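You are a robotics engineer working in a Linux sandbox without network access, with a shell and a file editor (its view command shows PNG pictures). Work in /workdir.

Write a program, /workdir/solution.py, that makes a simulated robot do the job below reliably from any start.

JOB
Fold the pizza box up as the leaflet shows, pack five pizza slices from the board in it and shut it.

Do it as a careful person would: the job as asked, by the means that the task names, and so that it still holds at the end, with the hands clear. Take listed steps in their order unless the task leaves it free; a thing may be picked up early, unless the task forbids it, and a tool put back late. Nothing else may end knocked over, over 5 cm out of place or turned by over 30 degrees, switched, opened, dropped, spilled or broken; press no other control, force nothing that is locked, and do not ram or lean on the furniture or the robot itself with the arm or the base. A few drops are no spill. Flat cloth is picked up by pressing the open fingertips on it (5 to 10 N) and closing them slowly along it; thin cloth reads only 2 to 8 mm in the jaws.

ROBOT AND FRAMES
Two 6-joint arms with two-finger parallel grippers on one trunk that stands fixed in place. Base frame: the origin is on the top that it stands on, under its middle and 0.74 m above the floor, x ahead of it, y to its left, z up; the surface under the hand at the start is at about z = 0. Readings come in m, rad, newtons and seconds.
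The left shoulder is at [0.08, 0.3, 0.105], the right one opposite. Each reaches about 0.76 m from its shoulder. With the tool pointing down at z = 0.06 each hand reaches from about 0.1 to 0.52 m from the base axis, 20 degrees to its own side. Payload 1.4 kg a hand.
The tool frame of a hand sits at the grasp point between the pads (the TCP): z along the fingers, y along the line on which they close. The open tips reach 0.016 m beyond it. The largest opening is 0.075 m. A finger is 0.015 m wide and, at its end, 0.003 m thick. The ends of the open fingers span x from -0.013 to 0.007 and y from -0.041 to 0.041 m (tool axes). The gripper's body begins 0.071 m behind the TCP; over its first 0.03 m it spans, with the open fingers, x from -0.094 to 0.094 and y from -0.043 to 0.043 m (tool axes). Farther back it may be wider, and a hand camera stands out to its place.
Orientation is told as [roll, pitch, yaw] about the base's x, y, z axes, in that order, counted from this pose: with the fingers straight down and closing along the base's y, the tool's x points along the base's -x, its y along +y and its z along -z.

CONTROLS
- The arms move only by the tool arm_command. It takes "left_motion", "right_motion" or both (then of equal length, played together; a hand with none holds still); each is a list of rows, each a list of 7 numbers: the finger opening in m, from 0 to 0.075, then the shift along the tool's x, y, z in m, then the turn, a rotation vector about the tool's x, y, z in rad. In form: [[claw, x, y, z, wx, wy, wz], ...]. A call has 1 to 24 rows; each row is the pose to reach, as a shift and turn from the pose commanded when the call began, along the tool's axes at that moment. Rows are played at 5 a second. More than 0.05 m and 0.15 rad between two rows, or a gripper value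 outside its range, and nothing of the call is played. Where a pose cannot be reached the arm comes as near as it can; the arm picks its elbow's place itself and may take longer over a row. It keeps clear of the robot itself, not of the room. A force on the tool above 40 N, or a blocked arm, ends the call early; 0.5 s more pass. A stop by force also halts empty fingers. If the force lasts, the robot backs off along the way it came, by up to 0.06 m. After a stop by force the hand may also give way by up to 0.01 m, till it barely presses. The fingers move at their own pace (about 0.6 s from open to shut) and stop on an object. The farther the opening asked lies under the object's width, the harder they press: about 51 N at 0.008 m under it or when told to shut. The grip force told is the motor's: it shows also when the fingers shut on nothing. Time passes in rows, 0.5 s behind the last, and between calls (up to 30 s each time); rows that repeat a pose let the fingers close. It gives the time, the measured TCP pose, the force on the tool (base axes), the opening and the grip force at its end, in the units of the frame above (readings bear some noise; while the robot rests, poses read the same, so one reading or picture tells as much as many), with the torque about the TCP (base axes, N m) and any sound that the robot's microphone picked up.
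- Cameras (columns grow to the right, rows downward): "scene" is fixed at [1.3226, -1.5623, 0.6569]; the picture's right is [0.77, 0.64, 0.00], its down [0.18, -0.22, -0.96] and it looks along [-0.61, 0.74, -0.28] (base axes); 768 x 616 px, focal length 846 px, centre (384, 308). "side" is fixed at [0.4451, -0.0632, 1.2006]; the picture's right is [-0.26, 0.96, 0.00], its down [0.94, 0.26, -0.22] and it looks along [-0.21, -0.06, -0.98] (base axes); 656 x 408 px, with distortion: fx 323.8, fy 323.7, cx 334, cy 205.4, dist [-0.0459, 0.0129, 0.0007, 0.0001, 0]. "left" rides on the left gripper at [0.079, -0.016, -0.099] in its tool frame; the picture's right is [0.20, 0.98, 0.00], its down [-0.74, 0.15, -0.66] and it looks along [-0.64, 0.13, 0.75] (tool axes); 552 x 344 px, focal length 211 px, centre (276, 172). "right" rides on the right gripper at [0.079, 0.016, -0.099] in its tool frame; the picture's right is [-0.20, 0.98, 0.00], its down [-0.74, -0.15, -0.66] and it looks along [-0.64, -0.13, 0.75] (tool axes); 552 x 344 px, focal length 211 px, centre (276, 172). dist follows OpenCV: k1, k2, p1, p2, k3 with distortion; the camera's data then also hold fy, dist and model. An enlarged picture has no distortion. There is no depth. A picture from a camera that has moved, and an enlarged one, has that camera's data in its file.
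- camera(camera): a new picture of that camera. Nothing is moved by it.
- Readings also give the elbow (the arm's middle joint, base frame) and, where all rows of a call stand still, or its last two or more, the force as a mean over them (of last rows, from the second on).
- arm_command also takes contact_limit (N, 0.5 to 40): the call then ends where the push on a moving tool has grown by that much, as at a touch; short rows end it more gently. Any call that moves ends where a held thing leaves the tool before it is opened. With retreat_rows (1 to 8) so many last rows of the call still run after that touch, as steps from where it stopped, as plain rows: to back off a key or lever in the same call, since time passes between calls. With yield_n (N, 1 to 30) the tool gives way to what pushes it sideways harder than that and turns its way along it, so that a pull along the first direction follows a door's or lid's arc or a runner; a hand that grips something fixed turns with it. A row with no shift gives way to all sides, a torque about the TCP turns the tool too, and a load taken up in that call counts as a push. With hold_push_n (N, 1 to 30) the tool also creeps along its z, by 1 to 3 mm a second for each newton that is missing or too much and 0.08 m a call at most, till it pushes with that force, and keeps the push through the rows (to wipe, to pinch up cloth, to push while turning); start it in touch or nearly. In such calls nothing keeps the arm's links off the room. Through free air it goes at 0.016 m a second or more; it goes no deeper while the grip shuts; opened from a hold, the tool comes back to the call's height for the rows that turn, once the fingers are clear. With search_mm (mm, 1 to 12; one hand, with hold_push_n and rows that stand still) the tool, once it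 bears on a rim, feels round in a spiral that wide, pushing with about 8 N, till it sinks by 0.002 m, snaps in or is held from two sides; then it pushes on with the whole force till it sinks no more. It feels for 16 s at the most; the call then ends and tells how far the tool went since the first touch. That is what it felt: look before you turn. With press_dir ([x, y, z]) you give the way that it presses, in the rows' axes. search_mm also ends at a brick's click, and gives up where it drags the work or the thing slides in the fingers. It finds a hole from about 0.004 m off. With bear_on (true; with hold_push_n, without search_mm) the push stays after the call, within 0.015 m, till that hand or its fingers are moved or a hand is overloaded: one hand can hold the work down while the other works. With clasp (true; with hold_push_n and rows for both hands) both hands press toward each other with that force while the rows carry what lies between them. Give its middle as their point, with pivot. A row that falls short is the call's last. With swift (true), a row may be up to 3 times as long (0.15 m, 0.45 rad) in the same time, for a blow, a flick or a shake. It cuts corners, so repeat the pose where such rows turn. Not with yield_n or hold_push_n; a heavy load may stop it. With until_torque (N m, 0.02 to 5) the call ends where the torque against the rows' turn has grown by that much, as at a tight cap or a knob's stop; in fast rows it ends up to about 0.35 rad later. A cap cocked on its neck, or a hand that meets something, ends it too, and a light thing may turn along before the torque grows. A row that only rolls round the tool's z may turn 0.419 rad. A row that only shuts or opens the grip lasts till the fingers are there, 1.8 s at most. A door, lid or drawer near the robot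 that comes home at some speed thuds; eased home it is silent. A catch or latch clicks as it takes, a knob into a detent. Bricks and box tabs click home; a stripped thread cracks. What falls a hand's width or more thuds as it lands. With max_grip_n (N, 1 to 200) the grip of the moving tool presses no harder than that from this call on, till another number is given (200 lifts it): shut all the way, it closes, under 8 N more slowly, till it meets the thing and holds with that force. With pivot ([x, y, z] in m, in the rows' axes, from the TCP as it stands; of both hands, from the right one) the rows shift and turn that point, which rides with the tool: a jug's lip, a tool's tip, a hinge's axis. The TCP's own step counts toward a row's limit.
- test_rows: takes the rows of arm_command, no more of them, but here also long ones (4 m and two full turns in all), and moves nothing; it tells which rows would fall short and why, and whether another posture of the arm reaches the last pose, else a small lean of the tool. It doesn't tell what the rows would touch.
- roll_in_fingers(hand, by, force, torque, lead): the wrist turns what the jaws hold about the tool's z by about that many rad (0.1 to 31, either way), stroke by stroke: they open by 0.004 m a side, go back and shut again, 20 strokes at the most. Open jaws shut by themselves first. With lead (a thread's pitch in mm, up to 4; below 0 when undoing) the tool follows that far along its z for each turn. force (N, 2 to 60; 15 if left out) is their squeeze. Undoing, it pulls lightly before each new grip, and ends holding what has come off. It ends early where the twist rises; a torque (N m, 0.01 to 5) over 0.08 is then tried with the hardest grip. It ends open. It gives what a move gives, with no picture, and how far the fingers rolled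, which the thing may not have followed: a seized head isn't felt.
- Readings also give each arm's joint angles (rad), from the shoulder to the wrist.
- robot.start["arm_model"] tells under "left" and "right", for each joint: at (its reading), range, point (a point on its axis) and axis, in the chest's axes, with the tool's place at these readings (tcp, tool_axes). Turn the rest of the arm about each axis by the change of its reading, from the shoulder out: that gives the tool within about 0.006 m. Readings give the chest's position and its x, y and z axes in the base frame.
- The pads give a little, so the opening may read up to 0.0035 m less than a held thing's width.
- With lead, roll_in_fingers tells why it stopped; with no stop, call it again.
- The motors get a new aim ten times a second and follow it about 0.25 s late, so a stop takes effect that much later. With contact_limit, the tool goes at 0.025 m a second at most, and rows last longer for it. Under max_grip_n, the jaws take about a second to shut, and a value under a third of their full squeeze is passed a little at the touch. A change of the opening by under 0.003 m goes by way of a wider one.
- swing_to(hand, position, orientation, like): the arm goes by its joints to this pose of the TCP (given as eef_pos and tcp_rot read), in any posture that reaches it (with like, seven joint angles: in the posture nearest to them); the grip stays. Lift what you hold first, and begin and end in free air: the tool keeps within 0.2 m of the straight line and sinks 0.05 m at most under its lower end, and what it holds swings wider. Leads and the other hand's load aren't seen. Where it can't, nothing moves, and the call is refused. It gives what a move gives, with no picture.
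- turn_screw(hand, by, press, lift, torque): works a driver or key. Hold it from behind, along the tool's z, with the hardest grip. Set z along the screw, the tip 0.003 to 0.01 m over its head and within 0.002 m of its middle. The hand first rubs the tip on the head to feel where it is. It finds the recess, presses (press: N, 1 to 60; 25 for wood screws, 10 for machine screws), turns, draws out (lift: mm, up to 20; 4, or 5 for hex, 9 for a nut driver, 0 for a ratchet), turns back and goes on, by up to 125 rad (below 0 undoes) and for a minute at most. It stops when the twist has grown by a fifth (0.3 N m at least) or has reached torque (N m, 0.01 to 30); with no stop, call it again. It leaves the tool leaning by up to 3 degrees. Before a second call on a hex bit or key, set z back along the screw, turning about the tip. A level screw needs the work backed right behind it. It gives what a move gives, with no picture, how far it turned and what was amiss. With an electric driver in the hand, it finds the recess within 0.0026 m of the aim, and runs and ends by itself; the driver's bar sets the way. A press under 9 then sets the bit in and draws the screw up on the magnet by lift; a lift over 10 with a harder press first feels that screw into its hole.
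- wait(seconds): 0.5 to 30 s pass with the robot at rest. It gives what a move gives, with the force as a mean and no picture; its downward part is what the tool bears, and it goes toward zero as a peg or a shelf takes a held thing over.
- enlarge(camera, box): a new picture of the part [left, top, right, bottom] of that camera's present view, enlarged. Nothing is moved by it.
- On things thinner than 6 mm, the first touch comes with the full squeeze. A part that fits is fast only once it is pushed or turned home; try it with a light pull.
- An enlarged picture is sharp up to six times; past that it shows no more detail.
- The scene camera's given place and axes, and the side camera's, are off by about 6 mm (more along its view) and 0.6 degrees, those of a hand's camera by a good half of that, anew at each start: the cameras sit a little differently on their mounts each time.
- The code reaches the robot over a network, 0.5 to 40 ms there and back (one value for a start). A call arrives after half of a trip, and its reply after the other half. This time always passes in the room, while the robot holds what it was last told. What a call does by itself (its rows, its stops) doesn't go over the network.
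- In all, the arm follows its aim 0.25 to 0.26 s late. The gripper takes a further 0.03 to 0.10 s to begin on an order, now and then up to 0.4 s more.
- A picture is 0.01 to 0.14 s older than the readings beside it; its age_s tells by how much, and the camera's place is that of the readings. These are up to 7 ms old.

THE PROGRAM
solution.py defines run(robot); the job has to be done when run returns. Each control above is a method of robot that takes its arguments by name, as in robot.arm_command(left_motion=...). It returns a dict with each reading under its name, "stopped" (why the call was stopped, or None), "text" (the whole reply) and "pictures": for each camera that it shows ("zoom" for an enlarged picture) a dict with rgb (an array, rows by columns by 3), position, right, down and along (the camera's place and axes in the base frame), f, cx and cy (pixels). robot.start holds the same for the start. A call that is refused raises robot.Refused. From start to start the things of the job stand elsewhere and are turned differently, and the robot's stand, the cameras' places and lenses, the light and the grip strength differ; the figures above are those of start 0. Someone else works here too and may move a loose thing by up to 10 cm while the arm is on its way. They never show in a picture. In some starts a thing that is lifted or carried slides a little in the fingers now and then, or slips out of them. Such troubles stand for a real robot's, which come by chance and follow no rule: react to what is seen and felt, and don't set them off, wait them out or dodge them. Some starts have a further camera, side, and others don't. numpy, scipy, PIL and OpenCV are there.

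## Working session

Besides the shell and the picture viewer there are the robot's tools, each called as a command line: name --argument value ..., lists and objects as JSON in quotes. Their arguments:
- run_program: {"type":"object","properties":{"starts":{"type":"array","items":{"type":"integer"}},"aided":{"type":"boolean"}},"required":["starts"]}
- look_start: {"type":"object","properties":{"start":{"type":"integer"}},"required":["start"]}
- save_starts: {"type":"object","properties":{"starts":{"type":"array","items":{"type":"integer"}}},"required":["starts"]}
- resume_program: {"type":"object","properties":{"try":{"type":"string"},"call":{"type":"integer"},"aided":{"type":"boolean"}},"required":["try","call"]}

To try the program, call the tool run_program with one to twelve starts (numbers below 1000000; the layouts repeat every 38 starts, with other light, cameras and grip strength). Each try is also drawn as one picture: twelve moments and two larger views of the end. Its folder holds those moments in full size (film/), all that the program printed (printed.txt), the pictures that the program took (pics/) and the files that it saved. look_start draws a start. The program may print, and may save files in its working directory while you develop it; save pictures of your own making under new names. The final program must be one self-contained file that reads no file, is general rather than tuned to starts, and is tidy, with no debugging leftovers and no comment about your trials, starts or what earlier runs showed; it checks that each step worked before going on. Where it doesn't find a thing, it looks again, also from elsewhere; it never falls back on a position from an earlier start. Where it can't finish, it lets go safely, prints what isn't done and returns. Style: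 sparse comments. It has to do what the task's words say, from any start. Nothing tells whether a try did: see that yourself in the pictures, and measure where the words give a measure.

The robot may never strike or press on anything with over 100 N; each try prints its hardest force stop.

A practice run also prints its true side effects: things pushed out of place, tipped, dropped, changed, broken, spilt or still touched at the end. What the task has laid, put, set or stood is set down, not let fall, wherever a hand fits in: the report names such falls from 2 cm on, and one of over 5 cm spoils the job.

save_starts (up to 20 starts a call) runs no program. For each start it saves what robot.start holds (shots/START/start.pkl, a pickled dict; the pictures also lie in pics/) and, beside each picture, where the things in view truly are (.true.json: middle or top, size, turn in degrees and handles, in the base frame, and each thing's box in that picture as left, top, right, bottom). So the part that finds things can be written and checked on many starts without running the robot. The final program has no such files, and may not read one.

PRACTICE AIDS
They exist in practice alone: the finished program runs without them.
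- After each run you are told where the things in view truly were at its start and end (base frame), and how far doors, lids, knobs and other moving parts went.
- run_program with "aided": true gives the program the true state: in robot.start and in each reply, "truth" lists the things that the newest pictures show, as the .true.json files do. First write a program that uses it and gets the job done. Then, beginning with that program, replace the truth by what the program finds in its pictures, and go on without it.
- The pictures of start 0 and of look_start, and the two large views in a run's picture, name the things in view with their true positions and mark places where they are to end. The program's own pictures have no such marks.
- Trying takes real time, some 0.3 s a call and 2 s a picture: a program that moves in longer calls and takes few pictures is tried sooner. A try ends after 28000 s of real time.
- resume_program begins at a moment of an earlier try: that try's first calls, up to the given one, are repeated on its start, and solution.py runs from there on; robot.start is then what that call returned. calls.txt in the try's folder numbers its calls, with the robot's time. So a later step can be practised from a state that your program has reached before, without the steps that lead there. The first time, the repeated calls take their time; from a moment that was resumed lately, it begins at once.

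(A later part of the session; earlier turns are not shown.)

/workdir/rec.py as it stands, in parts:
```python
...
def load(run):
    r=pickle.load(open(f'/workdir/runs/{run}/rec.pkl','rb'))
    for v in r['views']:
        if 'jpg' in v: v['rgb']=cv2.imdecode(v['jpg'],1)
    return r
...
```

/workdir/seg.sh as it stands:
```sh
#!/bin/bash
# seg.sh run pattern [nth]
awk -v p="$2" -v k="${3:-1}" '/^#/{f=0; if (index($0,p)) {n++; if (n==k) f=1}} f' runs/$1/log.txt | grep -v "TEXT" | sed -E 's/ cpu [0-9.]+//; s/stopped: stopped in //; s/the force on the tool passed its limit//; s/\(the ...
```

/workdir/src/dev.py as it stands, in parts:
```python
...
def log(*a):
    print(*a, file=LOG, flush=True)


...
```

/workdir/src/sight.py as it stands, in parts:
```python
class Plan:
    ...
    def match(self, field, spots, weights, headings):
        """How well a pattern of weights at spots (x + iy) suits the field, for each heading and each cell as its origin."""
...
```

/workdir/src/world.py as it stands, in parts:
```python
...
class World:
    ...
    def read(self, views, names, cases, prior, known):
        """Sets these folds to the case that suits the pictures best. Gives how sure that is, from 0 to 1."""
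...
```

```bash
cd /workdir && cat > brief.py <<'E'
import sys,re,glob
pat = sys.argv[2:] 
for d in sorted(glob.glob(f'/workdir/runs/{sys.argv[1]}_*'), key=lambda d: int(d.split('start')[1])):
    if pat and d.split('start')[1] not in pat: continue
    L=open(d+'/log.txt').read().split('\n')
    print('==',d.split('_')[-1],re.sub(r"variant \d+| /.*|'", '', L[0])[:90] if L[0].startswith('variant') else '')
    out=[]; st={}; peak={}; looks=0
    def flush():
        if out and peak: out[-1]+=' '+','.join(f'{k}{peak[k]}>{st[k]}' if peak[k]!=st[k] else f'{k}{st[k]}' for k in peak if abs(peak[k]-b0.get(k,0))>9 or abs(st[k]-b0.get(k,0))>5)
    b0={}
    for l in L:
        if l.startswith('#'):
            flush(); peak={}; b0=dict(st); looks=0
            m=re.match(r"# \('(\w+)', '?([\w+-]+)'?\) (\w)",l)
            t=re.search(r't=(\d+)',l)[1]
            out.append(f'{t} drag' if m[1]=='drag' else f'{t} {m[1][:5]} {m[2]} {m[3]}:')
        elif l.startswith('SNAG') and out: out[-1]+=' SNAG('+(re.search(r'\d+ N',l) or re.search(r'(?<=SNAG).{0,26}',l))[0].strip()+')'
        elif l.startswith(('real','STUCK','DONE','Traceback')): flush(); peak={}; out.append(l)
        elif l.startswith('   study'): looks+=1
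        elif l.startswith('   look') and out:
            if looks>1: out[-1]+=f' L{looks}'
            if 'WRONG' in l: out[-1]+=' ['+l.split('WRONG ')[1]+']'
            e=re.search(r'err (-?\d+),(-?\d+),(-?\d+)',l)
            if e and (max(abs(int(e[1])),abs(int(e[2])))>25 or abs(int(e[3]))>5): out[-1]+=' '+e[0]
        elif ' tip=' in l:
            for k,v in re.findall(r' ([a-z]{3,5}[+-]?)=(-?\d+)(?= |$)',l):
                st[k]=int(v); peak[k]=max(peak.get(k,-99),int(v))
    print(' | '.join(out))
E
python3 brief.py 046 3 2 17
```

```text
== start2  {no_side: 1, limit: 1500}
86 pry side+ r: side+23 | 98 pry side+ r: side+100>47 | 110 pry side- r: side-17 | 126 pry side- r: side-85>41 | 138 press side+ r: side+141>76 | 152 flatt side+ r: side+136>79 | 167 flatt side+ r: side+136>80 | 181 flatt side+ r: side+139>81 | 194 press side- r: side-140>76 | 209 flatt side- r: side-140>81 | 222 flatt side- r: side-139>82 | 236 flatt side- r: side-141>83 | 249 crack heel- r: heel-119>62 | 278 tuck heel- r: heel-168>92 | 290 drag side+89 | 329 crack heel+ r: side+91>82,heel+159>87 | 362 crack ear+ r: ear+136>73 | 389 drag side+90 | 418 crack ear- r: side+82,ear-119>62 | 441 tuck ear- r: ear-136>72 | 458 pry inner r: rim12 | 486 pry inner r: inner11>1,rim61>28 | 498 drag side+90 | 524 raise front l: side+82>75,front68>33,rim50>28,ear-82>72 | 546 drag ear-78,front22 | 574 lock front l: L4 [ear+:66~90 ear-:61~90 front:67~90 inner:9~99] front93>91,ear+111>90,inner99,rim97>81,side+89 | 639 drag SNAG(no place for the box) L2 [ear+:66~90 front:69~90 inner:10~99] | 663 drag SNAG(no place for the box) L2 [ear+:66~90 front:69~90 inner:10~99] | 688 drag SNAG(no place for the box) L2 [ear+:66~90 front:69~90 inner:10~99] | 718 lock front l: SNAG(44 N) L3 ear-90,side-90,inner93 | 765 pry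 wing- r: inner86,rim93,wing-6 | 787 pry wing- r: wing-54>38 | 800 press wing- r: wing-121>65 | 814 flatt wing- r: wing-168>91 | 837 drag | 870 pry flap r: SNAG(40 N) | 880 pry wing+ r: wing+22 | 896 pry wing+ r: wing+94>45 | 908 pry flap r: flap23 | 924 pry flap r: flap97>49 | 938 press flap r: flap122>66 | 951 press flap r: flap122>69 | 963 press flap r: flap147>79 | 977 press wing+ r: wing+154>82 | 994 flatt wing+ r: wing+166>94 | 1008 drag | 1027 drag | 1055 raise lid r: back61>20 | 1086 drag SNAG(no place for the box) | 1112 pack0 slice r:  | 1132 pack1 slice r: | 1151 pack2 slice l: | 1179 pack3 slice l: | 1206 pack4 slice l: | 1235 shut lid r: SNAG(51 N) L4 [flap:100~82] lid18 | 1293 shut lid r: SNAG(49 N) L4 [back:90~36 flap:101~79 lid:20~9] back28 | 1342 shut lid r: SNAG(the box is not where it w) back36,lid9 | 1364 drag  | 1382 shut lid r: SNAG(47 N) L2 [lid:22~11] lid19 | 1421 shut lid r: L4 lid11,back42 | 1479 shut lid r: SNAG(47 N) back90,lid19 | STUCK OUT OF TIME | real 2818 sim 1503 cpu 367
== start3  {limit: 1500}
100 pry side- l:  | 115 pry side- l: side-50>24 | 134 pry side- l: side-95>46 | 149 press side- l: side-140>76 | 167 flatt side- l: side-140>81 | 184 flatt side- l: side-141>83 | 200 flatt side- l: side-141>84 | 215 drag side-90 | 244 pry side+ l: side-84 | 260 pry side+ l: side+58>32 | 274 press side+ l: side+140>76 | 289 flatt side+ l: side+141>81 | 303 flatt side+ l: side+141>83 | 317 flatt side+ l: side+141>83 | 331 crack heel+ r: heel+160>87 | 359 crack ear- l: ear-137>74 | 391 crack ear+ l: ear+136>73 | 419 crack heel- l: heel-89>45 | 441 tuck heel- l: heel-167>90 | 453 drag side+89 | 479 pry inner l: rim17 | 497 pry inner l: rim61>30 | 512 raise front l: front65>31,rim54>30,side+76 | 536 lock front l: L2 ear+108>90,ear-108>90,front93>89,inner93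,rim97>87,side-90,side+90 | 594 pry wing- r: wing-19 | 612 pry wing- r: wing-95>46 | 627 press wing- r: wing-152>81 | 639 flatt wing- r: wing-162>91 | 653 drag | 683 pry flap l: flap9 | 702 pry flap l: flap83>40 | 716 press flap l: flap154>81 | 731 drag | 756 drag  | 781 drag | 801 pry wing+ r: SNAG(40 N) | 811 flatt wing- r: wing-168>97 | 827 pry wing+ r: SNAG(40 N) L4 | 857 pry wing+ r: L4 wing+17 | 909 pry wing+ r: L2 wing+58>42 | 933 press wing+ r: wing+155>83 | 951 flatt wing+ r: wing+168>94 | 966 drag | 993 raise lid l: back50>16 | 1027 pack0 slice l: | 1047 pack1 slice l: | 1069 pack2 slice l: SNAG(the slice is not where it) | 1092 pack2 slice l: | 1130 pack3 slice l: | 1171 pack4 slice l: | 1192 shut lid r: SNAG(52 N) L4 [back:95~67 flap:92~81] lid17 | 1246 shut lid r: SNAG(the box is not where it w) L4 [back:73~66 flap:73~80] back67 | 1292 shut lid r: SNAG(the box is not where it w) | 1313 drag  | 1339 shut lid r: L4 [back:103~10 flap:81~55 lid:75~46] err 57,39,-14 lid88>64,flap111>37 | DONE | real 2701 sim 1410 cpu 372
== start17  {limit: 1500}
157 pry side+ r: SNAG(40 N) | 168 pry side+ r: side+49>30 | 182 pry side+ r: side+136>68 | 196 flatt side+ r: side+141>79 | 210 flatt side+ r: side+141>82 | 224 pry side- r:  | 241 pry side- r: side-22 | 254 flatt side+ r: side+140>83 | 270 pry side- r: side-94>45 | 284 press side- r: side-141>77 | 298 flatt side- r: side-140>81 | 313 flatt side- r: side-141>83 | 327 flatt side- r: side-141>83 | 342 crack ear- r: ear-89>46 | 365 tuck ear- r: ear-135>72 | 384 crack heel- r: heel-119>62 | 402 tuck heel- r: heel-157>85 | 416 crack ear+ r: ear+89>46 | 441 tuck ear+ r: ear+136>72 | 464 drag side+90 | 505 crack heel+ r: side+83,heel+160>87 | 535 tuck heel- r: heel-170>94 | 548 pry inner r: rim18 | 570 raise front l: front74>36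,inner12>3,rim48>23,ear+85>72,ear-85>72,side+75 | 592 drag ear-82,front30,side-88 | 630 lock front l: SNAG(40 N) SNAG(out of reach) SNAG(stopped in row 3 (left ha) L4 [inner:-1~103 rim:32~76] ear-111>90,ear+111>90,front93>91,inner53,rim95,side+90 | 1172 lock front l: SNAG(no free path) SNAG(40 N) inner103,rim76 | 1209 pry flap r: flap11 | 1229 pry flap r: flap85>42 | 1242 pry wing- r: L2 wing-9 | 1266 pry wing- r: wing-89>46 | 1285 press flap r: flap156>86 | 1304 press wing- r: wing-161>86 | 1320 flatt wing- r: wing-170>94 | 1334 drag SNAG(out of reach) | 1368 pry wing+ r: wing+65>33 | 1382 press wing+ r: wing+159>86 | 1396 drag | 1416 drag | 1438 raise lid r: back60>20 | 1468 drag SNAG(no place for the box) | 1496 pack0 slice r: | STUCK OUT OF TIME | real 3439 sim 1501 cpu 726
```

```bash
cd /workdir && python3 brief.py 046 0 8 10 12 14 5 19
```

```text
== start0  {no_side: 1, limit: 1500}
91 pry side+ r: | 104 pry side- r:  | 119 pry side- r: side-39>31 | 131 pry side- r: side-119>58 | 144 pry side+ r: side+25 | 158 pry side+ r: side+97>47 | 171 press side+ r: side+142>78 | 184 flatt side+ r: side+141>82 | 198 flatt side+ r: side+142>84 | 212 flatt side+ r: side+142>84 | 226 drag side+90 | 258 press side- r: side+84,side-141>77 | 279 flatt side- r: side-140>81 | 292 flatt side- r: side-140>82 | 306 flatt side- r: side-140>83 | 324 crack heel- r: heel-160>87 | 356 crack ear+ r: ear+136>73 | 386 drag side-90 | 409 crack heel+ r: side-83,heel+160>87 | 441 crack ear- r: ear-136>73 | 469 pry inner r: rim16 | 490 pry inner r: rim55>30 | 504 raise front l: front25>6,rim61>30 | 525 raise front l: front29>11,rim56>30 | 538 raise front l: front34>17,rim49>26,side+76 | 550 raise front l: front70>17,rim49>31,ear+83>73,ear-83>73 | 566 raise front l: L2 front48>18 | 583 raise front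 l: front48>20,rim38>25 | 597 drag side-88 | 627 raise front l: front66>32,side-83>76,rim48>32 | 651 lock front l: SNAG(40 N) L4 [ear-:61~90 front:46~90 inner:33~108] ear+108>90,ear-108>91,front92>91,inner54,rim98,side+90 | 765 drag SNAG(no place for the box) [ear-:61~90 front:44~90 inner:32~108] | 796 drag SNAG(no place for the box) | 814 pry flap r: inner108,rim70,side-88,flap12 | 830 pry flap r: flap92>45 | 843 press flap r: flap120>65 | 857 press flap r: [rim:85~51] flap151>82,rim51 | 870 drag [ear-:90~82 front:89~50 inner:99~61 rim:85~51] front50,inner61 | 896 drag [ear+:90~82 front:89~50 inner:99~61 rim:85~51]  | 922 pry wing+ r: [ear+:90~82] wing+24 | 943 pry wing+ r: wing+110>54 | 958 press wing+ r: [ear+:90~82 heel+:92~86] wing+156>85 | 973 flatt wing+ r: [heel+:94~86] wing+172>95 | 987 drag [ear+:90~73 ear-:90~73 front:90~14 inner:96~49 rim:83~41 side-:90~83] ear+73,ear-73,front3,inner49,rim40 | 1012 drag SNAG(no wall in the fingers) L2 [ear+:90~73 ear-:90~73 front:90~14 heel+:94~86 inner:96~49 rim:83~41 side-:90~83] | 1048 drag SNAG(no wall in the fingers) L2 [ear+:90~73 ear-:90~73 front:90~14 heel+:94~86 inner:96~49 rim:83~41 side-:90~83] | 1085 drag SNAG(no wall in the fingers) L2 [ear+:90~73 ear-:90~73 front:90~14 heel+:94~86 inner:96~49 rim:83~41 side-:90~83] | 1123 drag SNAG(no wall in the fingers) L2 [ear+:90~73 ear-:90~73 front:90~14 heel+:94~86 inner:96~49 rim:83~41 side-:90~83] | 1159 drag SNAG(no wall in the fingers) L2 [ear+:90~73 ear-:90~73 front:90~14 heel+:94~86 inner:96~49 rim:83~41 side-:90~83] | 1195 drag SNAG(no wall in the fingers) L2 [ear+:90~73 ear-:90~73 front:90~14 heel+:94~86 inner:96~49 rim:83~41 side-:90~83] | 1230 drag SNAG(no wall in the fingers) L2 [ear+:90~73 ear-:90~73 front:90~14 heel+:94~86 inner:96~49 rim:83~41 side-:90~83] |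 1266 drag SNAG(no wall in the fingers) L2 [ear+:90~73 ear-:90~73 front:90~14 heel+:94~86 inner:96~49 rim:83~41 side-:90~83] | 1301 drag SNAG(no wall in the fingers) L2 [ear+:90~73 ear-:90~73 front:90~14 heel+:94~86 inner:96~49 rim:83~41 side-:90~83] | 1337 drag SNAG(no wall in the fingers) L2 [ear+:90~73 ear-:90~73 front:90~14 heel+:94~86 inner:96~49 rim:83~41 side-:90~83] | 1373 drag SNAG(no wall in the fingers) L2 [ear+:90~73 ear-:90~73 front:90~14 heel+:94~86 inner:96~49 rim:83~41 side-:90~83] | 1408 drag SNAG(no wall in the fingers) L2 [ear+:90~73 ear-:90~73 front:90~14 heel+:94~86 inner:96~49 rim:83~41 side-:90~83] | 1444 drag SNAG(no wall in the fingers) L2 [ear+:90~73 ear-:90~73 front:90~14 heel+:94~86 inner:96~49 rim:83~41 side-:90~83] | 1480 drag SNAG(no wall in the fingers) | STUCK OUT OF TIME | real 2842 sim 1504 cpu 515
== start5  {limit: 1500}
real 112 sim 71 cpu 15
== start8  {limit: 1500}
105 pry side- r:  | 118 pry side- r: side-15 | 131 pry side- r: side-84>40 | 144 press side- r: side-140>76 | 158 flatt side- r: side-139>81 | 173 flatt side- r: side-140>83 | 187 flatt side- r: side-140>83 | 201 drag side-90 | 231 drag | 257 pry side+ r: SNAG(40 N) side-83 | 266 pry side+ r: side+13 | 279 pry side+ r: side+59>36 | 292 press side+ r: side+139>74 | 306 flatt side+ r: side+139>79 | 320 flatt side+ r: side+140>82 | 335 flatt side+ r: side+140>82 | 350 crack heel- l: heel-160>87 | 382 crack ear- l: ear-136>73 | 404 crack heel+ r: heel+89>46 | 428 tuck heel+ r: heel+168>90 | 441 drag side+90 | 465 crack ear+ r: ear-44,side+83,side-74,ear+135>73 | 497 tuck ear- r: ear-129>68,side-88>78 | 521 pry inner r: rim6 | 545 pry inner r: inner10>0,rim50>23 | 558 raise front l: front76>38,rim46>24,side+80>76,ear+86>73 | 588 drag ear+84,side+89 | 614 lock front r: SNAG(48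 N) ear+113,ear-113,front94,inner33,rim56,side-84 | 648 lock front r: L4 err -561,-235,-3 ear+94>90,ear-94>91,inner101,rim98>79 | 715 drag SNAG(no wall in the fingers) | STUCK the box was lost from sight | real 1951 sim 877 cpu 407
== start10  {no_side: 1, limit: 1500}
113 pry side- r: side-16 | 130 pry side- r: side-84>40 | 141 press side- r: side-141>76 | 154 flatt side- r: side-137>79 | 168 flatt side- r: side-140>82 | 182 flatt side- l: side-140>83 | 202 drag side-90 | 237 pry side+ l: side-83,side+26 | 254 pry side+ l: side+106>52 | 267 press side+ l: side+142>78 | 280 flatt side+ l: side+136>79 | 294 flatt side+ l: side+138>81 | 308 flatt side+ r: side+140>82 | 328 crack ear- r: ear-135>73 | 361 crack ear+ r: ear+136>74 | 380 crack heel+ l: heel+119>62 | 406 tuck heel+ l: heel+169>90 | 418 drag side+90 | 452 crack heel- r: side+82,heel-119>63 | 478 tuck heel- r: heel-170>90 | 490 pry inner l: rim8 | 509 pry inner l: rim45>22 | 522 raise front l: front74>36,rim48>23,ear-85,side+75,side-76 | 548 lock front l: SNAG(48 N) L4 [ear+:73~81 ear-:114~82 front:91~52 rim:81~34] err 34,60,-0 ear-117,ear+118,front94,inner23,rim58 | 612 lock front l: SNAG(the box is not where it w) L4 [ear+:90~81 ear-:90~82 front:81~52 rim:82~34 side+:93~82 side-:119~82] err 48,87,1 ear+81,ear-82,front52,inner14,rim34,side+82 | 685 lock front l: SNAG(the box is not where it w) L4 [ear+:94~81 ear-:90~81 front:90~52 rim:82~34 side+:98~82 side-:119~82] err 61,110,1 | 758 drag SNAG(no wall in the fingers) L3 [ear+:94~81 ear-:90~81 front:90~52 rim:82~34 side+:98~82 side-:119~82] err 51,96,1 | 844 lock front l: SNAG(no wall in the fingers) L4 [ear-:90~59 front:78~50 inner:30~14 rim:82~33 side+:-2~81 side-:119~48] err 67,109,1 | 945 lock front l: SNAG(the box is not where it w) L4 [ear+:86~73 front:51~18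 side+:-2~84] err 68,41,0 ear+74,ear-59,front4,side-49 | 1028 drag SNAG(no place for the box) L2 [ear+:86~73 side+:-2~84] | 1069 tuck ear- l: [ear+:86~73 side+:-2~84] front18,ear-130>74,side-83>62 | 1094 raise front l: [ear+:86~76 rim:50~34 side+:-2~84] ear+87>76,front73>30,ear-85>74 | 1118 drag [ear+:86~74 front:26~19 rim:54~33 side+:-2~82] front14,side-89 | 1142 raise front l: [ear+:85~74 inner:-2~14 rim:50~34 side+:-0~76] ear+91>74,front85>37,side+82>76,side-65>64 | 1165 lock front l: SNAG(47 N) L4 [ear+:89~81 ear-:92~81 front:91~51 rim:78~34 side-:86~65] err 14,60,2 ear+111,ear-135,front93,inner32,rim56,side-81 | 1213 lock front l: SNAG(no wall in the fingers) L3 [inner:1~17 rim:49~34] | 1237 lock front l: SNAG(49 N) L3 [inner:3~18] ear+98,ear-141,side+82 | STUCK the step "lock front" did not succeed | real 2551 sim 1292 cpu 531
== start12  {limit: 1500}
85 pry side- r: SNAG(40 N) | 93 pry side+ r: side+16 | 109 pry side+ r: side+86>41 | 121 pry side- r: SNAG(40 N) | 133 pry side- r:  | 146 press side+ r: side+140>77 | 160 flatt side+ r: side+140>81 | 174 flatt side+ r: side+140>83 | 188 pry side- r: side-28 | 204 pry side- r: side-105>50 | 216 flatt side+ r: side+140>83 | 232 press side- r: side-142>78 | 248 flatt side- r: side-138>80 | 263 flatt side- r: side-140>82 | 278 flatt side- r: side-140>82 | 292 crack heel- r: heel-120>63 | 317 crack ear- r: ear-89>46 | 334 tuck ear- r: ear-135>70,side-85>74 | 347 tuck heel- r: heel-168>89,side-88>82 | 360 drag side+90 | 400 crack heel+ r: side+90>82,heel+159>87 | 433 crack ear+ r: ear+136>74 | 462 pry inner r: rim18 | 480 raise front l: front74>37,inner12>2,rim50>24,ear+85>74,ear-84>70,side+76 | 504 drag ear+85,side+90 | 534 lock front r: SNAG(45 N) L4 [ear+:98~82 ear-:99~81 front:90~52 rim:81~33] err -33,-39,1 ear+111,side+84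,ear-111,front92,inner32,rim57 | 595 lock front r: SNAG(the box is not where it w) [inner:1~20 rim:50~33] ear+82,ear-81,front51,inner20,rim33 | 621 lock front r: L4 [front:79~57 inner:-10~20 rim:-5~12] front89>73,rim39>12,side+80>66,side-79>66 | 712 drag SNAG(no place for the box) [front:80~57 inner:-10~20 rim:-5~12] | 742 lock front r: SNAG(43 N) SNAG(out of reach) L4 [inner:2~20] ear+127,ear-125,front98,rim39,inner35,side+74,side-75 | 818 lock front r: SNAG(43 N) [inner:-1~31 rim:41~13] ear+104,ear-104,front92,inner57,rim33,side+80 | 862 lock front r: L4 [inner:2~33 rim:40~10] ear+94>80,ear-94>80,front91>70,inner67>33,rim33>10,side+82>66,side-82>65 | 958 drag SNAG(no place for the box) [inner:2~33 rim:41~10] | 983 lock front r: SNAG(41 N) L4 [inner:2~38 rim:46~12] ear+114,ear-114,front95,inner62,rim23,side+78,side-78 | 1042 lock front r: L4 [inner:-1~31 rim:28~10] ear+88>79,ear-88>78,front89>66,inner45>31,rim15>10,side+80>66,side-80>65 | STUCK the step "lock front" did not succeed | real 2330 sim 1154 cpu 316
== start14  {no_side: 1, limit: 1500}
90 pry side+ l: | 103 pry side- l: | 118 pry side- l: | 130 pry side- l:  | 142 drag SNAG(no wall to drag the box b) | 147 pry side- l: side-22 | 161 pry side- l: side-98>48 | 174 press side- l: side-141>77 | 187 flatt side- l: side-141>82 | 202 flatt side- l: side-141>83 | 217 flatt side- l: side-141>83 | 232 drag side-90 | 261 pry side+ r: side-84,side+52>30 | 281 pry side+ r: side+137>69 | 294 flatt side+ r: side+106>74 | 308 flatt side+ r: side+139>80 | 321 flatt side+ r: side+139>81 | 335 crack ear+ l: ear+136>74 | 362 crack heel+ l: L2 heel+160>88 | 394 crack heel- r: heel-89>46 | 422 tuck heel- r: heel-172>92 | 434 drag side+89 | 461 drag side+82,side-89 | 490 crack ear- l: ear-136>74 | 518 pry inner l: | 537 pry inner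 l: rim17 | 550 pry inner l: rim56>30 | 563 raise front l: L2 front57>27,rim61>31,side+76,side-77 | 590 raise front l: L2 [front:26~34 side+:80~74] front71>34,rim46>31 | 622 raise front l: L2 [side+:80~74] ear-86>74,front78>40,rim42>31,ear+86>74 | 655 lock front l: SNAG(47 N) L4 [inner:3~23 rim:48~32] ear+113,ear-111,front93,inner30,rim59,side+84 | 727 lock front l: L4 [inner:26~70 rim:80~38] ear+94>81,ear-94>82,front91>52,inner118>70,rim64>38,side-88>84 | 826 lock front l: SNAG(42 N) L4 [inner:14~70 rim:82~32] front74,inner79,rim31 | 898 drag [inner:13~70 rim:80~32] ear+80,front51,inner70 | 949 lock front l: SNAG(41 N) L4 [inner:18~70 rim:83~31] ear+86,front69>66,inner88>85 | 1029 lock front l: SNAG(43 N) L2 [inner:14~70 rim:78~26] front76,inner94,rim38>15,side-83 | 1092 lock front l: SNAG(42 N) L2 [inner:10~70 rim:80~26] front72>68,inner86,rim34>25 | 1146 drag [inner:9~70 rim:79~26] front51,inner70,side-89 | 1187 lock front l: L4 [inner:11~65 rim:82~33] ear+84>70,front65>14,rim42>33,side+75>71,ear-81>75 | 1271 drag [inner:11~65 rim:83~33] side+88 | 1305 raise front r: [front:13~19 inner:-3~56 rim:75~24] front54>19,side+82,ear-88>75,inner73>56,rim36>24 | 1333 raise front r: [inner:14~70 rim:82~32] front31>19,inner70,rim33>32 | 1345 raise front r: [inner:-3~56 rim:76~24] ear-94>75,front57>19,inner74>56,rim36>24 | 1357 raise front r: [inner:-0~60 rim:79~26] front31>19,inner70>60 | 1369 raise front r: [inner:-2~56 rim:74~24] front38>19,inner73>56 | STUCK the step "raise front" did not succeed | real 2667 sim 1384 cpu 359
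== start19  {no_side: 1, limit: 1500}
real 106 sim 71 cpu 14
```

```bash
cd /workdir && cat src/sight.py
```

```text
class Plan:
    """A level raster in a frame's x and y, onto which pictures are laid."""

    def __init__(self, frame, low, high, cell, height=0.0):
        self.frame, self.low, self.cell = frame, vec(*low), cell
        self.xy = np.stack(np.meshgrid(*[np.arange(a, b + cell / 2, cell) for a, b in zip(low, high)], indexing='ij'), -1)
        self.points = apply(frame, np.insert(self.xy, 2, height, 2))

    def lay(self, world, view):
        """The log colours of the cells, and which of them are in sight."""
        uv, depth = view.project(world.eye(view), self.points)
        colour = view.sample(view.log, uv)
        seen = ~np.isnan(colour[..., 0]) & (depth > 0.04) & (view.sample(world.robot_mask(view), uv, 1) == 0)
        return np.nan_to_num(colour, nan=4.0), seen


    def fall(self, value, seen, blur):
        """The direction in which a value drops from cell to cell, as complex numbers of up to unit size."""
        g = -(ndimage.gaussian_filter(value, 0.7, (1, 0)) + 1j * ndimage.gaussian_filter(value, 0.7, (0, 1)))
        return ndimage.gaussian_filter(g / (np.abs(g) + 0.07) * ndimage.binary_erosion(seen, iterations=2), blur / self.cell)

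    def match(self, field, spots, weights, headings):
        """How well a pattern of weights at spots (x + iy) suits the field, for each heading and each cell as its origin."""
        shape = [fft.next_fast_len(n + int(np.abs(spots).max() / self.cell)) for n in field.shape]
        spectrum, out = fft.fft2(field, shape), []
        for spin in np.exp(1j * np.asarray(headings)):
            kernel, p = np.zeros(shape, np.complex64), np.round(spots * spin / self.cell)
            np.add.at(kernel, (p.real.astype(int), p.imag.astype(int)), weights * (spin if np.iscomplexobj(weights) else 1))
            out.append(fft.ifft2(spectrum * fft.fft2(kernel).conj()).real[:field.shape[0], :field.shape[1]])
        return np.array(out)

    def peaks(self, score, headings, apart):
        """The best places in turn, as score and pose, each this far from those before it."""
        best, which = score.max(0), score.argmax(0)
        while best.max() > -np.inf:
            i = np.unravel_index(best.argmax(), best.shape)
            yield best[i], self.frame @ flat_pose(*self.xy[i], headings[which[i]])
            best[np.linalg.norm(self.xy - self.xy[i], axis=2) < apart] = -np.inf


def warmth(colour):
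    return colour[..., 0] - colour[..., 2]


def outline_places(world, views, plan, value, outline, normals, headings):
    """Places where the value drops outward all along this outline."""
    field = sum(plan.fall(value(colour), seen, 0.012 if view.camera in HANDS else 0.008) * (0.5 if view.camera == 'scene' else 1)
                for view in views for colour, seen in [plan.lay(world, view)])
    return plan.peaks(plan.match(field, outline @ (1, 1j), normals @ (1, 1j), headings), headings, 0.05)


def find_blank(world, views):
    """Searches the table for the flat blank, either way round. Tells whether it was found."""
    beyond = MARK_XY + 0.012 * MARK_NORMAL
    rim = ~np.any([inside(panel['outline'], beyond) for panel in PANELS.values()], 0)
    places = outline_places(world, views, Plan(np.eye(4), (-0.3, -0.9), (0.95, 0.9), 0.008), lambda colour: colour.mean(2),
                            MARK_XY[rim], MARK_NORMAL[rim], np.radians(np.arange(0, 360, 4)))
    before, results = world.state(views), []
    for _, T in itertools.islice(places, 2):
        for flip in (0, math.pi):
            world.put_box(T @ about(-0.066 * X, Z, flip), 0.015, 0.05)
            shown = sorted(views, key=lambda view: -np.abs(world.odds(view, world.marks(view))).sum() * (1 + (view.camera not in HANDS)))
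            results.append((sum(settle(world, [view])[1] for view in shown[:5]), world.state(views), shown[5:]))
            world.restore(before)
    merit, state, rest = max(results, key=lambda r: r[0])
    world.restore(state)
    return merit + sum(settle(world, [view])[1] for view in rest) > 300


def find_board(world, views, near):
    """The board, whose middle lies near this point."""
    s = np.linspace(-0.95, 0.95, 40)
    outline = np.array([(k, t)[::d] for d in (1, -1) for k in (1, -1) for t in s])
    plan = Plan(pose((*near[:2], 0)), (-0.34, -0.34), (0.34, 0.34), 0.004, BOARD[2] * 0.7)
    places = outline_places(world, views, plan, warmth, outline * BOARD[:2], np.trunc(outline), np.radians(np.arange(0, 180, 2)))
    return next(T for _, T in places if np.linalg.norm(T[:2, 3] - near[:2]) < 0.16)


def _topping():
    """Spots on and around a slice's top, their yellowness (cheese, sauce, crust, sausage), and how alike all slices are there."""
    x, y = (a.ravel() for a in np.meshgrid(np.arange(-28, 29, 2), np.arange(-62, 63, 2)))
    sausage = np.minimum(np.hypot(x, y + 26), np.hypot(x, y - 8))
    value = np.select([(np.abs(x) > 21) | (np.abs(y) > 53), y > 39, y > 33, sausage < 13.5], [0, 0.15, -0.4, -0.6], 0.28)
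    return (x + 1j * y) / 1000, value - value.mean(), np.select([sausage < 9, sausage < 17], [0.3, 0.05], 1)


SPOTS, TOPPING, ALIKE = _topping()


def yellowness(colour):
    return np.clip(colour @ (-1, 2, -1), -0.7, 0.4)


def slice_fit(view, eye, T):
    """How like a slice the picture is at this place (up to 1), and how much of the place is in sight."""
    uv, depth = view.project(eye, apply(T, np.column_stack([SPOTS.real, SPOTS.imag, 0 * ALIKE + SLICE[2]]))[None])
    colour = view.sample(view.log, uv)[0]
    seen = ~np.isnan(colour[:, 0]) & (depth[0] > 0.03) & (view.sample(view.hidden, uv, 1)[0] == 0)
    if seen.mean() < 0.3:
        return 0, 0
    cov = np.cov(yellowness(colour[seen]) + 0.3 * colour[seen, 1], TOPPING[seen], aweights=ALIKE[seen])
    return cov[0, 1] / np.sqrt((cov[0, 0] + 0.004) * cov[1, 1] + 1e-9), seen.mean()


def find_slices(world, view, near, half, ground):
    """The slices that this view shows lying at this height around a point: worth of the sighting, and pose."""
    plan = Plan(pose((*near[:2], ground)), (-half, -half), (half, half), 0.004, SLICE[2])
    colour, seen = plan.lay(world, view)
    red = ndimage.binary_opening(seen & (yellowness(colour) < -0.25) & (colour[..., 0] - colour[..., 1] > 0.4), np.ones((3, 3)))
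    if not red.any():
        return []
    plan = Plan(plan.frame, plan.xy[red].min(0) - 0.06, plan.xy[red].max(0) + 0.06, 0.004, SLICE[2])
    colour, seen = plan.lay(world, view)
    found, eye, headings = [], world.eye(view), np.radians(np.arange(0, 360, 12))
    for score, T in itertools.islice(plan.peaks(plan.match(yellowness(colour) * seen, SPOTS, TOPPING, headings), headings, 0.036), 10):
        if score < 0.25 * TOPPING @ TOPPING:
            break
        fits = [optimize.minimize(lambda p: -slice_fit(view, eye, T @ flat_pose(*p))[0], start, method='Nelder-Mead',
                                  options=dict(initial_simplex=start + np.diag([0.003, 0.003, 0.08, 0])[:, :3], xatol=0.01, fatol=0.002))
                for start in (vec(0, 0, 0), vec(0, -0.018, math.pi))]
        T = T @ flat_pose(*min(fits, key=lambda fit: fit.fun).x)
        like, seen = slice_fit(view, eye, T)
        if like > 0.5 and seen > 0.5:
            found.append((like * seen, T))
    return distinct(found)


def distinct(sightings):
    kept = []
    for worth, T in sorted(sightings, key=lambda s: -s[0]):
        if all(outside(U, SLICE, T[:3, 3]) > 0.012 for _, U in kept):
            kept.append((worth, T))
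    return kept


def find_table(world, views, board):
    """The rectangle around the robot that is as grey as its top, with the warmer floor outside."""
    plan = Plan(np.eye(4), (-1, -1), (1, 1), 0.008)
    votes, count = np.zeros((2, *plan.xy.shape[:2]))
    near = (np.linalg.norm(plan.xy - (0.1, 0), axis=2) < 0.5)
    for view in views:
        colour, seen = plan.lay(world, view)
        seen &= (np.linalg.norm(plan.xy, axis=2) < 0.9) & (plan.xy[..., 0] > -0.1) & (outside(board, BOARD, plan.xy) > 0.02)
        if (seen & near).sum() > 50:
            warm = ndimage.median_filter(warmth(colour), 3)
            grey = min(0.25, np.percentile(warm[seen & near], 30))
            weight = seen * (0.4 if view.camera == 'scene' else 1)
            votes, count = votes + weight * np.clip((grey + 0.17 - warm) / 0.1, -1, 1), count + weight
    votes = votes / (count + 0.3) + 0.5 * (outside(board, BOARD, plan.xy) < 0.02)
    middle, best = len(votes) // 2, (-np.inf,)
    for yaw in np.radians(np.arange(-45, 45, 1.5)):
        at = (plan.xy @ turn(Z, yaw)[:2, :2].T - plan.low) / plan.cell
        turned = ndimage.map_coordinates(votes, np.moveaxis(at, 2, 0), order=1)
        edges = np.array([[middle - 12, middle + 12]] * 2)
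        for axis in (1, 0) * 3:
            sums = np.cumsum(np.moveaxis(turned, axis, 0)[:, slice(*edges[1 - axis])].sum(1) + 0.01)
            edges[axis] = np.argmin(sums[:middle - 10]) + 1, middle + 11 + np.argmax(sums[middle + 10:])
        best = max(best, (turned[slice(*edges[0]), slice(*edges[1])].sum(), yaw, (edges - 0.5) * plan.cell - 1), key=lambda b: b[0])
    _, yaw, edges = best
    return flat_pose(0, 0, yaw) @ pose((*edges.mean(1), 0)), np.diff(edges)[:, 0] / 2


CHAINS = [('front', 'rim', 'inner'), ('back', 'lid')] + [(name,) for name in FOLDS if name[-1] in '+-' or name == 'flap']


def fold_cases(names):
    if len(names) == 1:
        return np.radians(np.arange(-1.5, 120, 1.5))[:, None]
    if len(names) == 2:
        return np.radians([(back, lid) for back in range(0, 97, 6) for lid in range(-6, 102, 2)])
    loose = [(front, min(curl, 82), max(0, curl - 82)) for front in range(0, 95, 3) for curl in range(0, 128, 4)]
    return np.radians(loose + [[LOCKED[name] for name in names]])


def settle(world, views, known=NAMES):
    """Fits the box to the views, leaving out those that don't agree with it. Gives the ones that do, and their merit."""
    before = world.state(views)
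    while views:
        world.fit(views, known)
        merit = [world.merit(view, known) for view in views]
        if min(merit) > 0:
            return views, sum(merit)
        world.restore(before)
        views = [view for view, m in zip(views, merit) if m > min(merit)]
    return [], 0


def best_of(world, views, attempts):
    """Tries each of these: a shift of the box, how far it may be off, and the panels to go by. Keeps the best fit."""
    before, results = world.state(views), []
    for move, shift, known in attempts:
        world.x[:3] += move
        world.loosen(shift, 4 * shift)
        results.append((*settle(world, views, known), world.state(views)))
        world.restore(before)
    good, merit, state = max(results, key=lambda r: r[1])
    if good:
        world.restore(state)
    return good, merit


ROUND_ABOUT = [vec(0.07 * math.cos(a), 0.07 * math.sin(a), 0) for a in np.radians(np.arange(0, 360, 60))] + [0.3 * Z, -0.3 * Z]


def study(world, views, likely, doubtful, wide=False):
    """Finds the box in the views and reads the doubtful folds, given sets of likely angles.
    Gives how sure each chain of folds is, or None if the box wasn't found."""
    chains = [names for names in CHAINS if set(names) & set(doubtful)]
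    known = [name for name in NAMES if name not in branch(*sum(chains, ()))]
    good, merit = best_of(world, views, [(0, 0.008, known)])
    if merit < 80 or len(good) < len(views):
        good, merit = best_of(world, views, [(0, 0.008 * (not good), known), (0, 0.008, NAMES), (0, 0.025, known)])
    for moves, choices in (([0], (NAMES, lying(world.folds()))), (ROUND_ABOUT * wide, (known,)), (ROUND_ABOUT * wide, (NAMES,))):
        if moves and not good:
            good = best_of(world, views, [(move, 0.03, panels) for move in moves for panels in choices])[0]
    if not good:
        return None
    odds, sure = dict(zip(NAMES, world.agreement(good, known))), {}
    todo = [names for names in CHAINS if names in chains or sum(odds[name] for name in names) < -12]
    for k, names in enumerate(todo):
        if names[0] in LOCKED and locked(world.folds()) and not (names == CHAINS[0] and names in chains):
            continue
        cases, before = fold_cases(names), world.state()
        off = np.min([np.abs(np.cumsum(cases - [folds[name] for name in names], 1)).max(1) for folds in likely], 0)
        unread = branch(*sum((later for later in todo[k + 1:] if later in chains), ()))
        sure[names] = world.read(good, names, cases, -np.minimum(off / 0.2, 5), [name for name in NAMES if name not in unread])
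        world.scores[names] = world.last
        if names not in chains and sure[names] < 0.9:
            world.restore(before)
        if locked(world.folds()):
            for name, angle in LOCKED.items():
                world.assume(world.index(name), rad(angle), 0.05 if name in ('rim', 'inner') else 0.008)
    if todo:
        world.fit(good)
    return sure
```

```bash
cd /workdir && for s in 10 12 14 8; do ./seg.sh 046_start$s "'lock'" 1; done; ./seg.sh 046_start3 "'lock'" 1;  ./seg.sh 046_start2 "'lock'" 1; cat rec.py; cat src/card.py
```

```text
# ('lock', 'front') left cost 0.2 call 281 t=548
  hold r tip=-34,-38,1 w=0 e=0,0,0 F=-4,-6,18 g=28 box=235,18,2 75 t0 ear-=73
   check 1 moved 3,3,0 err -11,2,0
  l tip=212,-35,37 w=57 e=-0,0,0 F=-0,-1,1 g=0 box=235,19,2 75 t0 
  l tip=88,-35,79 w=56 e=-4,1,-0 F=-2,4,0 g=0 ear+=94 ear-=94 front=88 inner=5 rim=34
  l tip=69,-35,62 w=56 e=-1,0,-0 F=2,2,11 g=0 box=236,19,2 75 t0 ear+=114 ear-=114 front=94 inner=13 rim=55 side-=78
  l tip=68,-34,54 w=56 e=-1,1,-0 F=5,5,25 g=0 box=236,19,1 75 t0 ear+=118 ear-=117 inner=23 rim=58 side-=81
   row 6 (left hand):  at 48 N 
   study lesc front:91/0.93 side+:79/0.02 ear+:73/0.17 side-:83/1.00 ear-:114/0.11
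   study lescle front:91/0.92 side+:79/0.02 ear+:73/0.18 side-:84/1.00 ear-:111/0.08
   study lesclele front:91/0.92 side+:79/0.02 ear+:73/0.18 side-:84/1.00 ear-:111/0.08
   study lescleleri front:91/0.93 side+:79/0.01 ear+:73/0.17 side-:83/1.00 ear-:114/0.11
   look 222,21,75 err 34,60,-0 -> ear-=114 front=91 inner=4 rim=81 side-=83 WRONG ear+:73~81 ear-:114~82 front:91~52 rim:81~34
# ('drag', 'box') for ('lock', 'front') call 311 t=504
  hold r tip=1,126,30 w=2 e=0,0,0 F=-2,1,0 g=50 box=385,-292,2 -260 t0 ear+=85 front=32 side+=90
   study riscsi 
   look 421,-171,-162 err -9,-0,0 -> front=32 side+=82 
# ('lock', 'front') left cost 0.0 call 357 t=655
  hold r tip=-32,39,0 w=0 e=0,0,0 F=-1,-7,18 g=46 box=253,165,2 80 t0 
   check 1 moved -0,2,0 err -9,-2,-0
  l tip=199,1,45 w=56 e=-0,1,0 F=1,-1,1 g=0 
  l tip=80,2,77 w=56 e=-4,1,-0 F=2,4,-0 g=0 box=253,166,2 80 t0 ear+=99 ear-=98 front=89 inner=4 rim=43
  l tip=66,2,61 w=56 e=-2,1,-0 F=0,3,7 g=0 ear+=111 ear-=111 front=93 inner=12 rim=59 side+=80
  l tip=65,2,50 w=56 e=-1,1,-0 F=2,4,19 g=0 box=253,166,1 80 t0 ear+=113 inner=30 side+=84
   row 6 (left hand):  at 47 N 
   study lesc LOST
   study lescle front:51/0.75 side+:90/0.00 ear+:90/0.03 side-:83/1.00 ear-:82/1.00
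   study lesclele front:52/0.73 side+:90/0.00 ear+:90/0.01 side-:83/1.00 ear-:82/1.00
   study lescleleri front:52/0.87 side+:82/0.58 ear+:80/1.00 side-:82/1.00 ear-:83/0.70
   look 248,150,79 err -10,-3,-0 -> ear+=80 ear-=83 front=52 rim=48 side-=82 WRONG inner:3~23 rim:48~32
# ('drag', 'box') for ('lock', 'front') call 338 t=588
  hold r tip=1,125,29 w=2 e=0,-0,0 F=1,0,0 g=41 box=369,-320,2 -263 t0 ear+=84 front=34 side+=89
   study riscsi flap:-0/0.00 wing+:0/0.61
   look 389,-238,-165 err -2,0,0 -> ear+=76 front=35 side+=82 
# ('lock', 'front') left cost 0.0 call 302 t=536
  hold r tip=-37,-39,-2 w=0 e=-1,0,0 F=-2,-4,20 g=42 box=209,65,2 60 t0 
   check 1 moved 4,3,-0 err 0,-2,-0
  l tip=208,0,37 w=56 e=-0,0,0 F=0,0,1 g=0 
  l tip=84,-1,78 w=55 e=-3,2,0 F=0,3,-0 g=0 ear+=88 ear-=88 front=80 inner=7 rim=50
  l tip=62,-0,61 w=56 e=-2,2,0 F=0,0,7 g=0 ear+=108 ear-=108 front=93 inner=12 rim=59 side-=81
  l tip=62,-0,49 w=55 e=-2,1,0 F=1,0,10 g=0 ear+=103 ear-=103 front=91 inner=26 rim=66 side-=86
  l tip=56,0,25 w=40 e=-1,1,-0 F=1,2,7 g=1 ear+=93 ear-=93 inner=30 rim=97 side+=90 side-=90
   row 5 (left hand): the held thing left the tool; the commanded pose is now the measured one
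  l tip=63,1,19 w=30 e=-1,1,0 F=0,-1,3 g=3 ear+=92 inner=50
  l tip=73,2,15 w=9 e=-1,0,1 F=2,3,12 g=56 box=211,66,2 61 t0 ear+=90 ear-=90 inner=93 rim=87
  l tip=73,2,15 w=9 e=-1,0,1 F=2,3,12 g=56 
  l tip=73,-5,68 w=34 e=-1,-1,1 F=1,-1,-0 g=0 front=89
   study lescsi front:83/0.16 side+:90/1.00 ear+:90/0.00 side-:90/1.00 ear-:80/0.28
   study lescsile front:90/1.00
   look 208,61,61 err -3,-5,0 -> ear+=90 ear-=90 front=90 inner=94 rim=84 side+=89 side-=89 
# ('drag', 'box') for ('lock', 'front') call 283 t=546
  hold r tip=-1,-123,28 w=2 e=-0,1,-0 F=2,-1,0 g=53 box=380,-307,2 -258 t0 ear-=78 front=22 side-=88
   study risc 
   look 279,-155,74 err 1,-1,0 -> front=29 side-=83 
import sys,pickle,cv2,numpy as np
def load(run):
    r=pickle.load(open(f'/workdir/runs/{run}/rec.pkl','rb'))
    for v in r['views']:
        if 'jpg' in v: v['rgb']=cv2.imdecode(v['jpg'],1)
    return r
if __name__=='__main__':
    r=load(sys.argv[1]); a,b=int(sys.argv[2]),int(sys.argv[3]); cam=sys.argv[4] if len(sys.argv)>4 else 'scene'
    cols=int(sys.argv[5]) if len(sys.argv)>5 else 3
    W=1440//cols
    t=[]
    for v in r['views']:
        if a<=v['call']<=b and (cam=='all' or v['camera']==cam or (cam=='hand' and v['camera'] in('left','right'))):
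            im=cv2.resize(v['rgb'],(W,int(W*0.75)),interpolation=cv2.INTER_AREA).copy(); cv2.putText(im,f"{v['call']} {v['job']}",(4,16),0,0.5,(255,255,0),1); t.append(im)
    while len(t)%cols: t.append(t[0]*0)
    cv2.imwrite('/workdir/pics/m.png',np.vstack([np.hstack(t[i:i+cols]) for i in range(0,len(t),cols)])[...,::-1])


# The blank in its own frame, in mm: x runs from the lid to the front wall, y across, z up.
THICK = 0.003


def _mirror(half):
    return half + [(x, -y) for x, y in reversed(half)]


def _panels():
    rows = [
        ('base', None, (0, 0), Z, _mirror([(-79, 126.5), (79, 126.5)])),
        ('front', 'base', (79, 0), -Y, _mirror([(79, 127.9), (128.1, 127.9)])),
        ('rim', 'front', (128.1, 0), -Y, _mirror([(128.1, 123.7), (134.8, 123.7)])),
        ('inner', 'rim', (134.8, 0), -Y, _mirror([(134.8, 123.7), (181.8, 120.5), (181.8, 87.3), (184.9, 85.3),
                                                  (184.9, 54.7), (181.8, 52.7)])),
        ('back', 'base', (-79, 0), Y, _mirror([(-128.2, 126.7), (-79, 126.7)])),
        ('lid', 'back', (-128.2, 0), Y, _mirror([(-276.2, 122.5), (-128.2, 122.5)])),
        ('flap', 'lid', (-276.2, 0), Y, _mirror([(-317, 105.5), (-276.2, 117.5)])),
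    ]
    for s, t in ((1, '+'), (-1, '-')):
        for name, parent, (x, y), axis, outline in [
            ('side', 'base', (0, 126.5), s * X, [(-76.4, 126.5), (-76.4, 175.7), (76.4, 175.7), (76.4, 126.5)]),
            ('ear', 'side' + t, (75.8, 0), -Y, [(75.8, 130.6), (75.8, 173.9), (115.4, 173.9), (135.5, 163.9), (135.5, 130.6)]),
            ('heel', 'side' + t, (-75.8, 0), Y, [(-132.2, 130.6), (-132.2, 163.9), (-112.4, 173.9), (-75.8, 173.9), (-75.8, 130.6)]),
            ('wing', 'lid', (0, 122.2), s * X, [(-269.5, 122.2), (-253.5, 163.3), (-180, 163.3), (-162.3, 154.6), (-145.8, 141.7),
                                                (-136, 130.5), (-134.3, 122.2)]),
        ]:
            rows.append((name + t, parent, (x, s * y), axis, [(a, s * b) for a, b in outline][::s]))
    return {name: dict(parent=parent, point=vec(x / 1000, y / 1000, THICK / 2), axis=axis, outline=np.array(outline) / 1000)
            for name, parent, (x, y), axis, outline in rows}


PANELS = _panels()
NAMES = list(PANELS)
FOLDS = NAMES[1:]
SLOTS = [np.array([(70, 51.8 * s), (74.8, 51.8 * s), (74.8, 88.6 * s), (70, 88.6 * s)])[::s] / 1000 for s in (1, -1)]


def _swing(panel):
    S = np.zeros((4, 4))
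    S[:3, :3] = np.cross(np.eye(3), panel['axis'])
    S[:3, 3] = -S[:3, :3] @ panel['point']
    return S


SWINGS = {name: _swing(PANELS[name]) for name in FOLDS}


def panel_frames(folds):
    """Where each panel's flat coordinates lie in the box frame, for these fold angles (rad; single or in stacks)."""
    out = {'base': np.eye(4)}
    for name, S in SWINGS.items():
        a = np.asarray(folds.get(name, 0.0))[..., None, None]
        out[name] = out[PANELS[name]['parent']] @ (np.eye(4) + np.sin(a) * S + (1 - np.cos(a)) * (S @ S))
    return out


LOCKED = {'front': 89.5, 'rim': 83, 'inner': 96, 'side+': 89.5, 'side-': 89.5, 'ear+': 90, 'ear-': 90}


def locked(folds):
    return folds['front'] > rad(80) and folds['rim'] + folds['inner'] > rad(165)


def enclosed(folds):
    return ['ear+', 'ear-'] * int(locked(folds))


def branch(*names):
    """These panels and all that hang on them."""
    out = list(names)
    for name in FOLDS:
        if PANELS[name]['parent'] in out and name not in out:
            out.append(name)
    return out


def inside(outline, xy):
    a, b = outline, np.roll(outline, -1, 0)
    x, y = xy[:, :1], xy[:, 1:2]
    rise = np.where(b[:, 1] == a[:, 1], 1e-12, b[:, 1] - a[:, 1])
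    cross = ((a[:, 1] > y) != (b[:, 1] > y)) & (x < a[:, 0] + (y - a[:, 1]) * (b[:, 0] - a[:, 0]) / rise)
    return cross.sum(1) % 2 == 1


def _edge_marks(step=0.005):
    """Points along all cuts and creases: panel, place, outward normal, and the fold that a crease belongs to."""
    marks = []
    for i, (name, p) in enumerate(PANELS.items()):
        others = [n for n in FOLDS if n == name or PANELS[n]['parent'] == name]
        for outline in [p['outline']] + (SLOTS if name == 'base' else []):
            for a, b in zip(outline, np.roll(outline, -1, 0)):
                length = np.linalg.norm(b - a)
                normal = vec(a[1] - b[1], b[0] - a[0]) / length
                n = round(length / step)
                for k in range(n):
                    m = a + (b - a) * (k + 0.5) / n
                    fold = -1
                    for o in others:
                        q = PANELS[o]
                        near = abs(np.cross(q['axis'], vec(*m, 0) - q['point'])[2]) < 0.001
                        partner = PANELS[q['parent'] if o == name else o]['outline']
                        if near and inside(partner, (m + 0.0015 * normal)[None])[0]:
                            fold = FOLDS.index(o)
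                    marks.append((i, *m, *normal, fold))
    marks = np.array(marks)
    return marks[:, 0].astype(int), marks[:, 1:3], marks[:, 3:5], marks[:, 5].astype(int)


MARK_PANEL, MARK_XY, MARK_NORMAL, MARK_FOLD = _edge_marks()
```

```bash
cd /workdir && python3 - <<'E'
import rec, cv2, numpy as np
t=[]
for run,a,b in (('046_start10',290,306),('046_start14',365,383),('046_start8',350,372)):
    r=rec.load(run)
    vs=[v for v in r['views'] if a<=v['call']<=b and v['camera']=='scene' and v['job'][0]=='lock']
    print(run,[v['call'] for v in vs])
    for v in vs[1:4]:
        im=v['rgb']; h,w=im.shape[:2]; im=cv2.resize(im[h//5:h*4//5,w//6:w*5//6],(600,430)); cv2.putText(im,f"{run} {v['call']}",(4,16),0,0.5,(255,255,0),1); t.append(im)
while len(t)%3: t.append(t[0]*0)
cv2.imwrite('pics/m.png',np.vstack([np.hstack(t[i:i+3]) for i in range(0,len(t),3)])[...,::-1])
E
```

```text
046_start10 [292, 294, 296, 300]
046_start14 [367, 369, 371, 375]
046_start8 [354, 357, 359, 361, 366]
```

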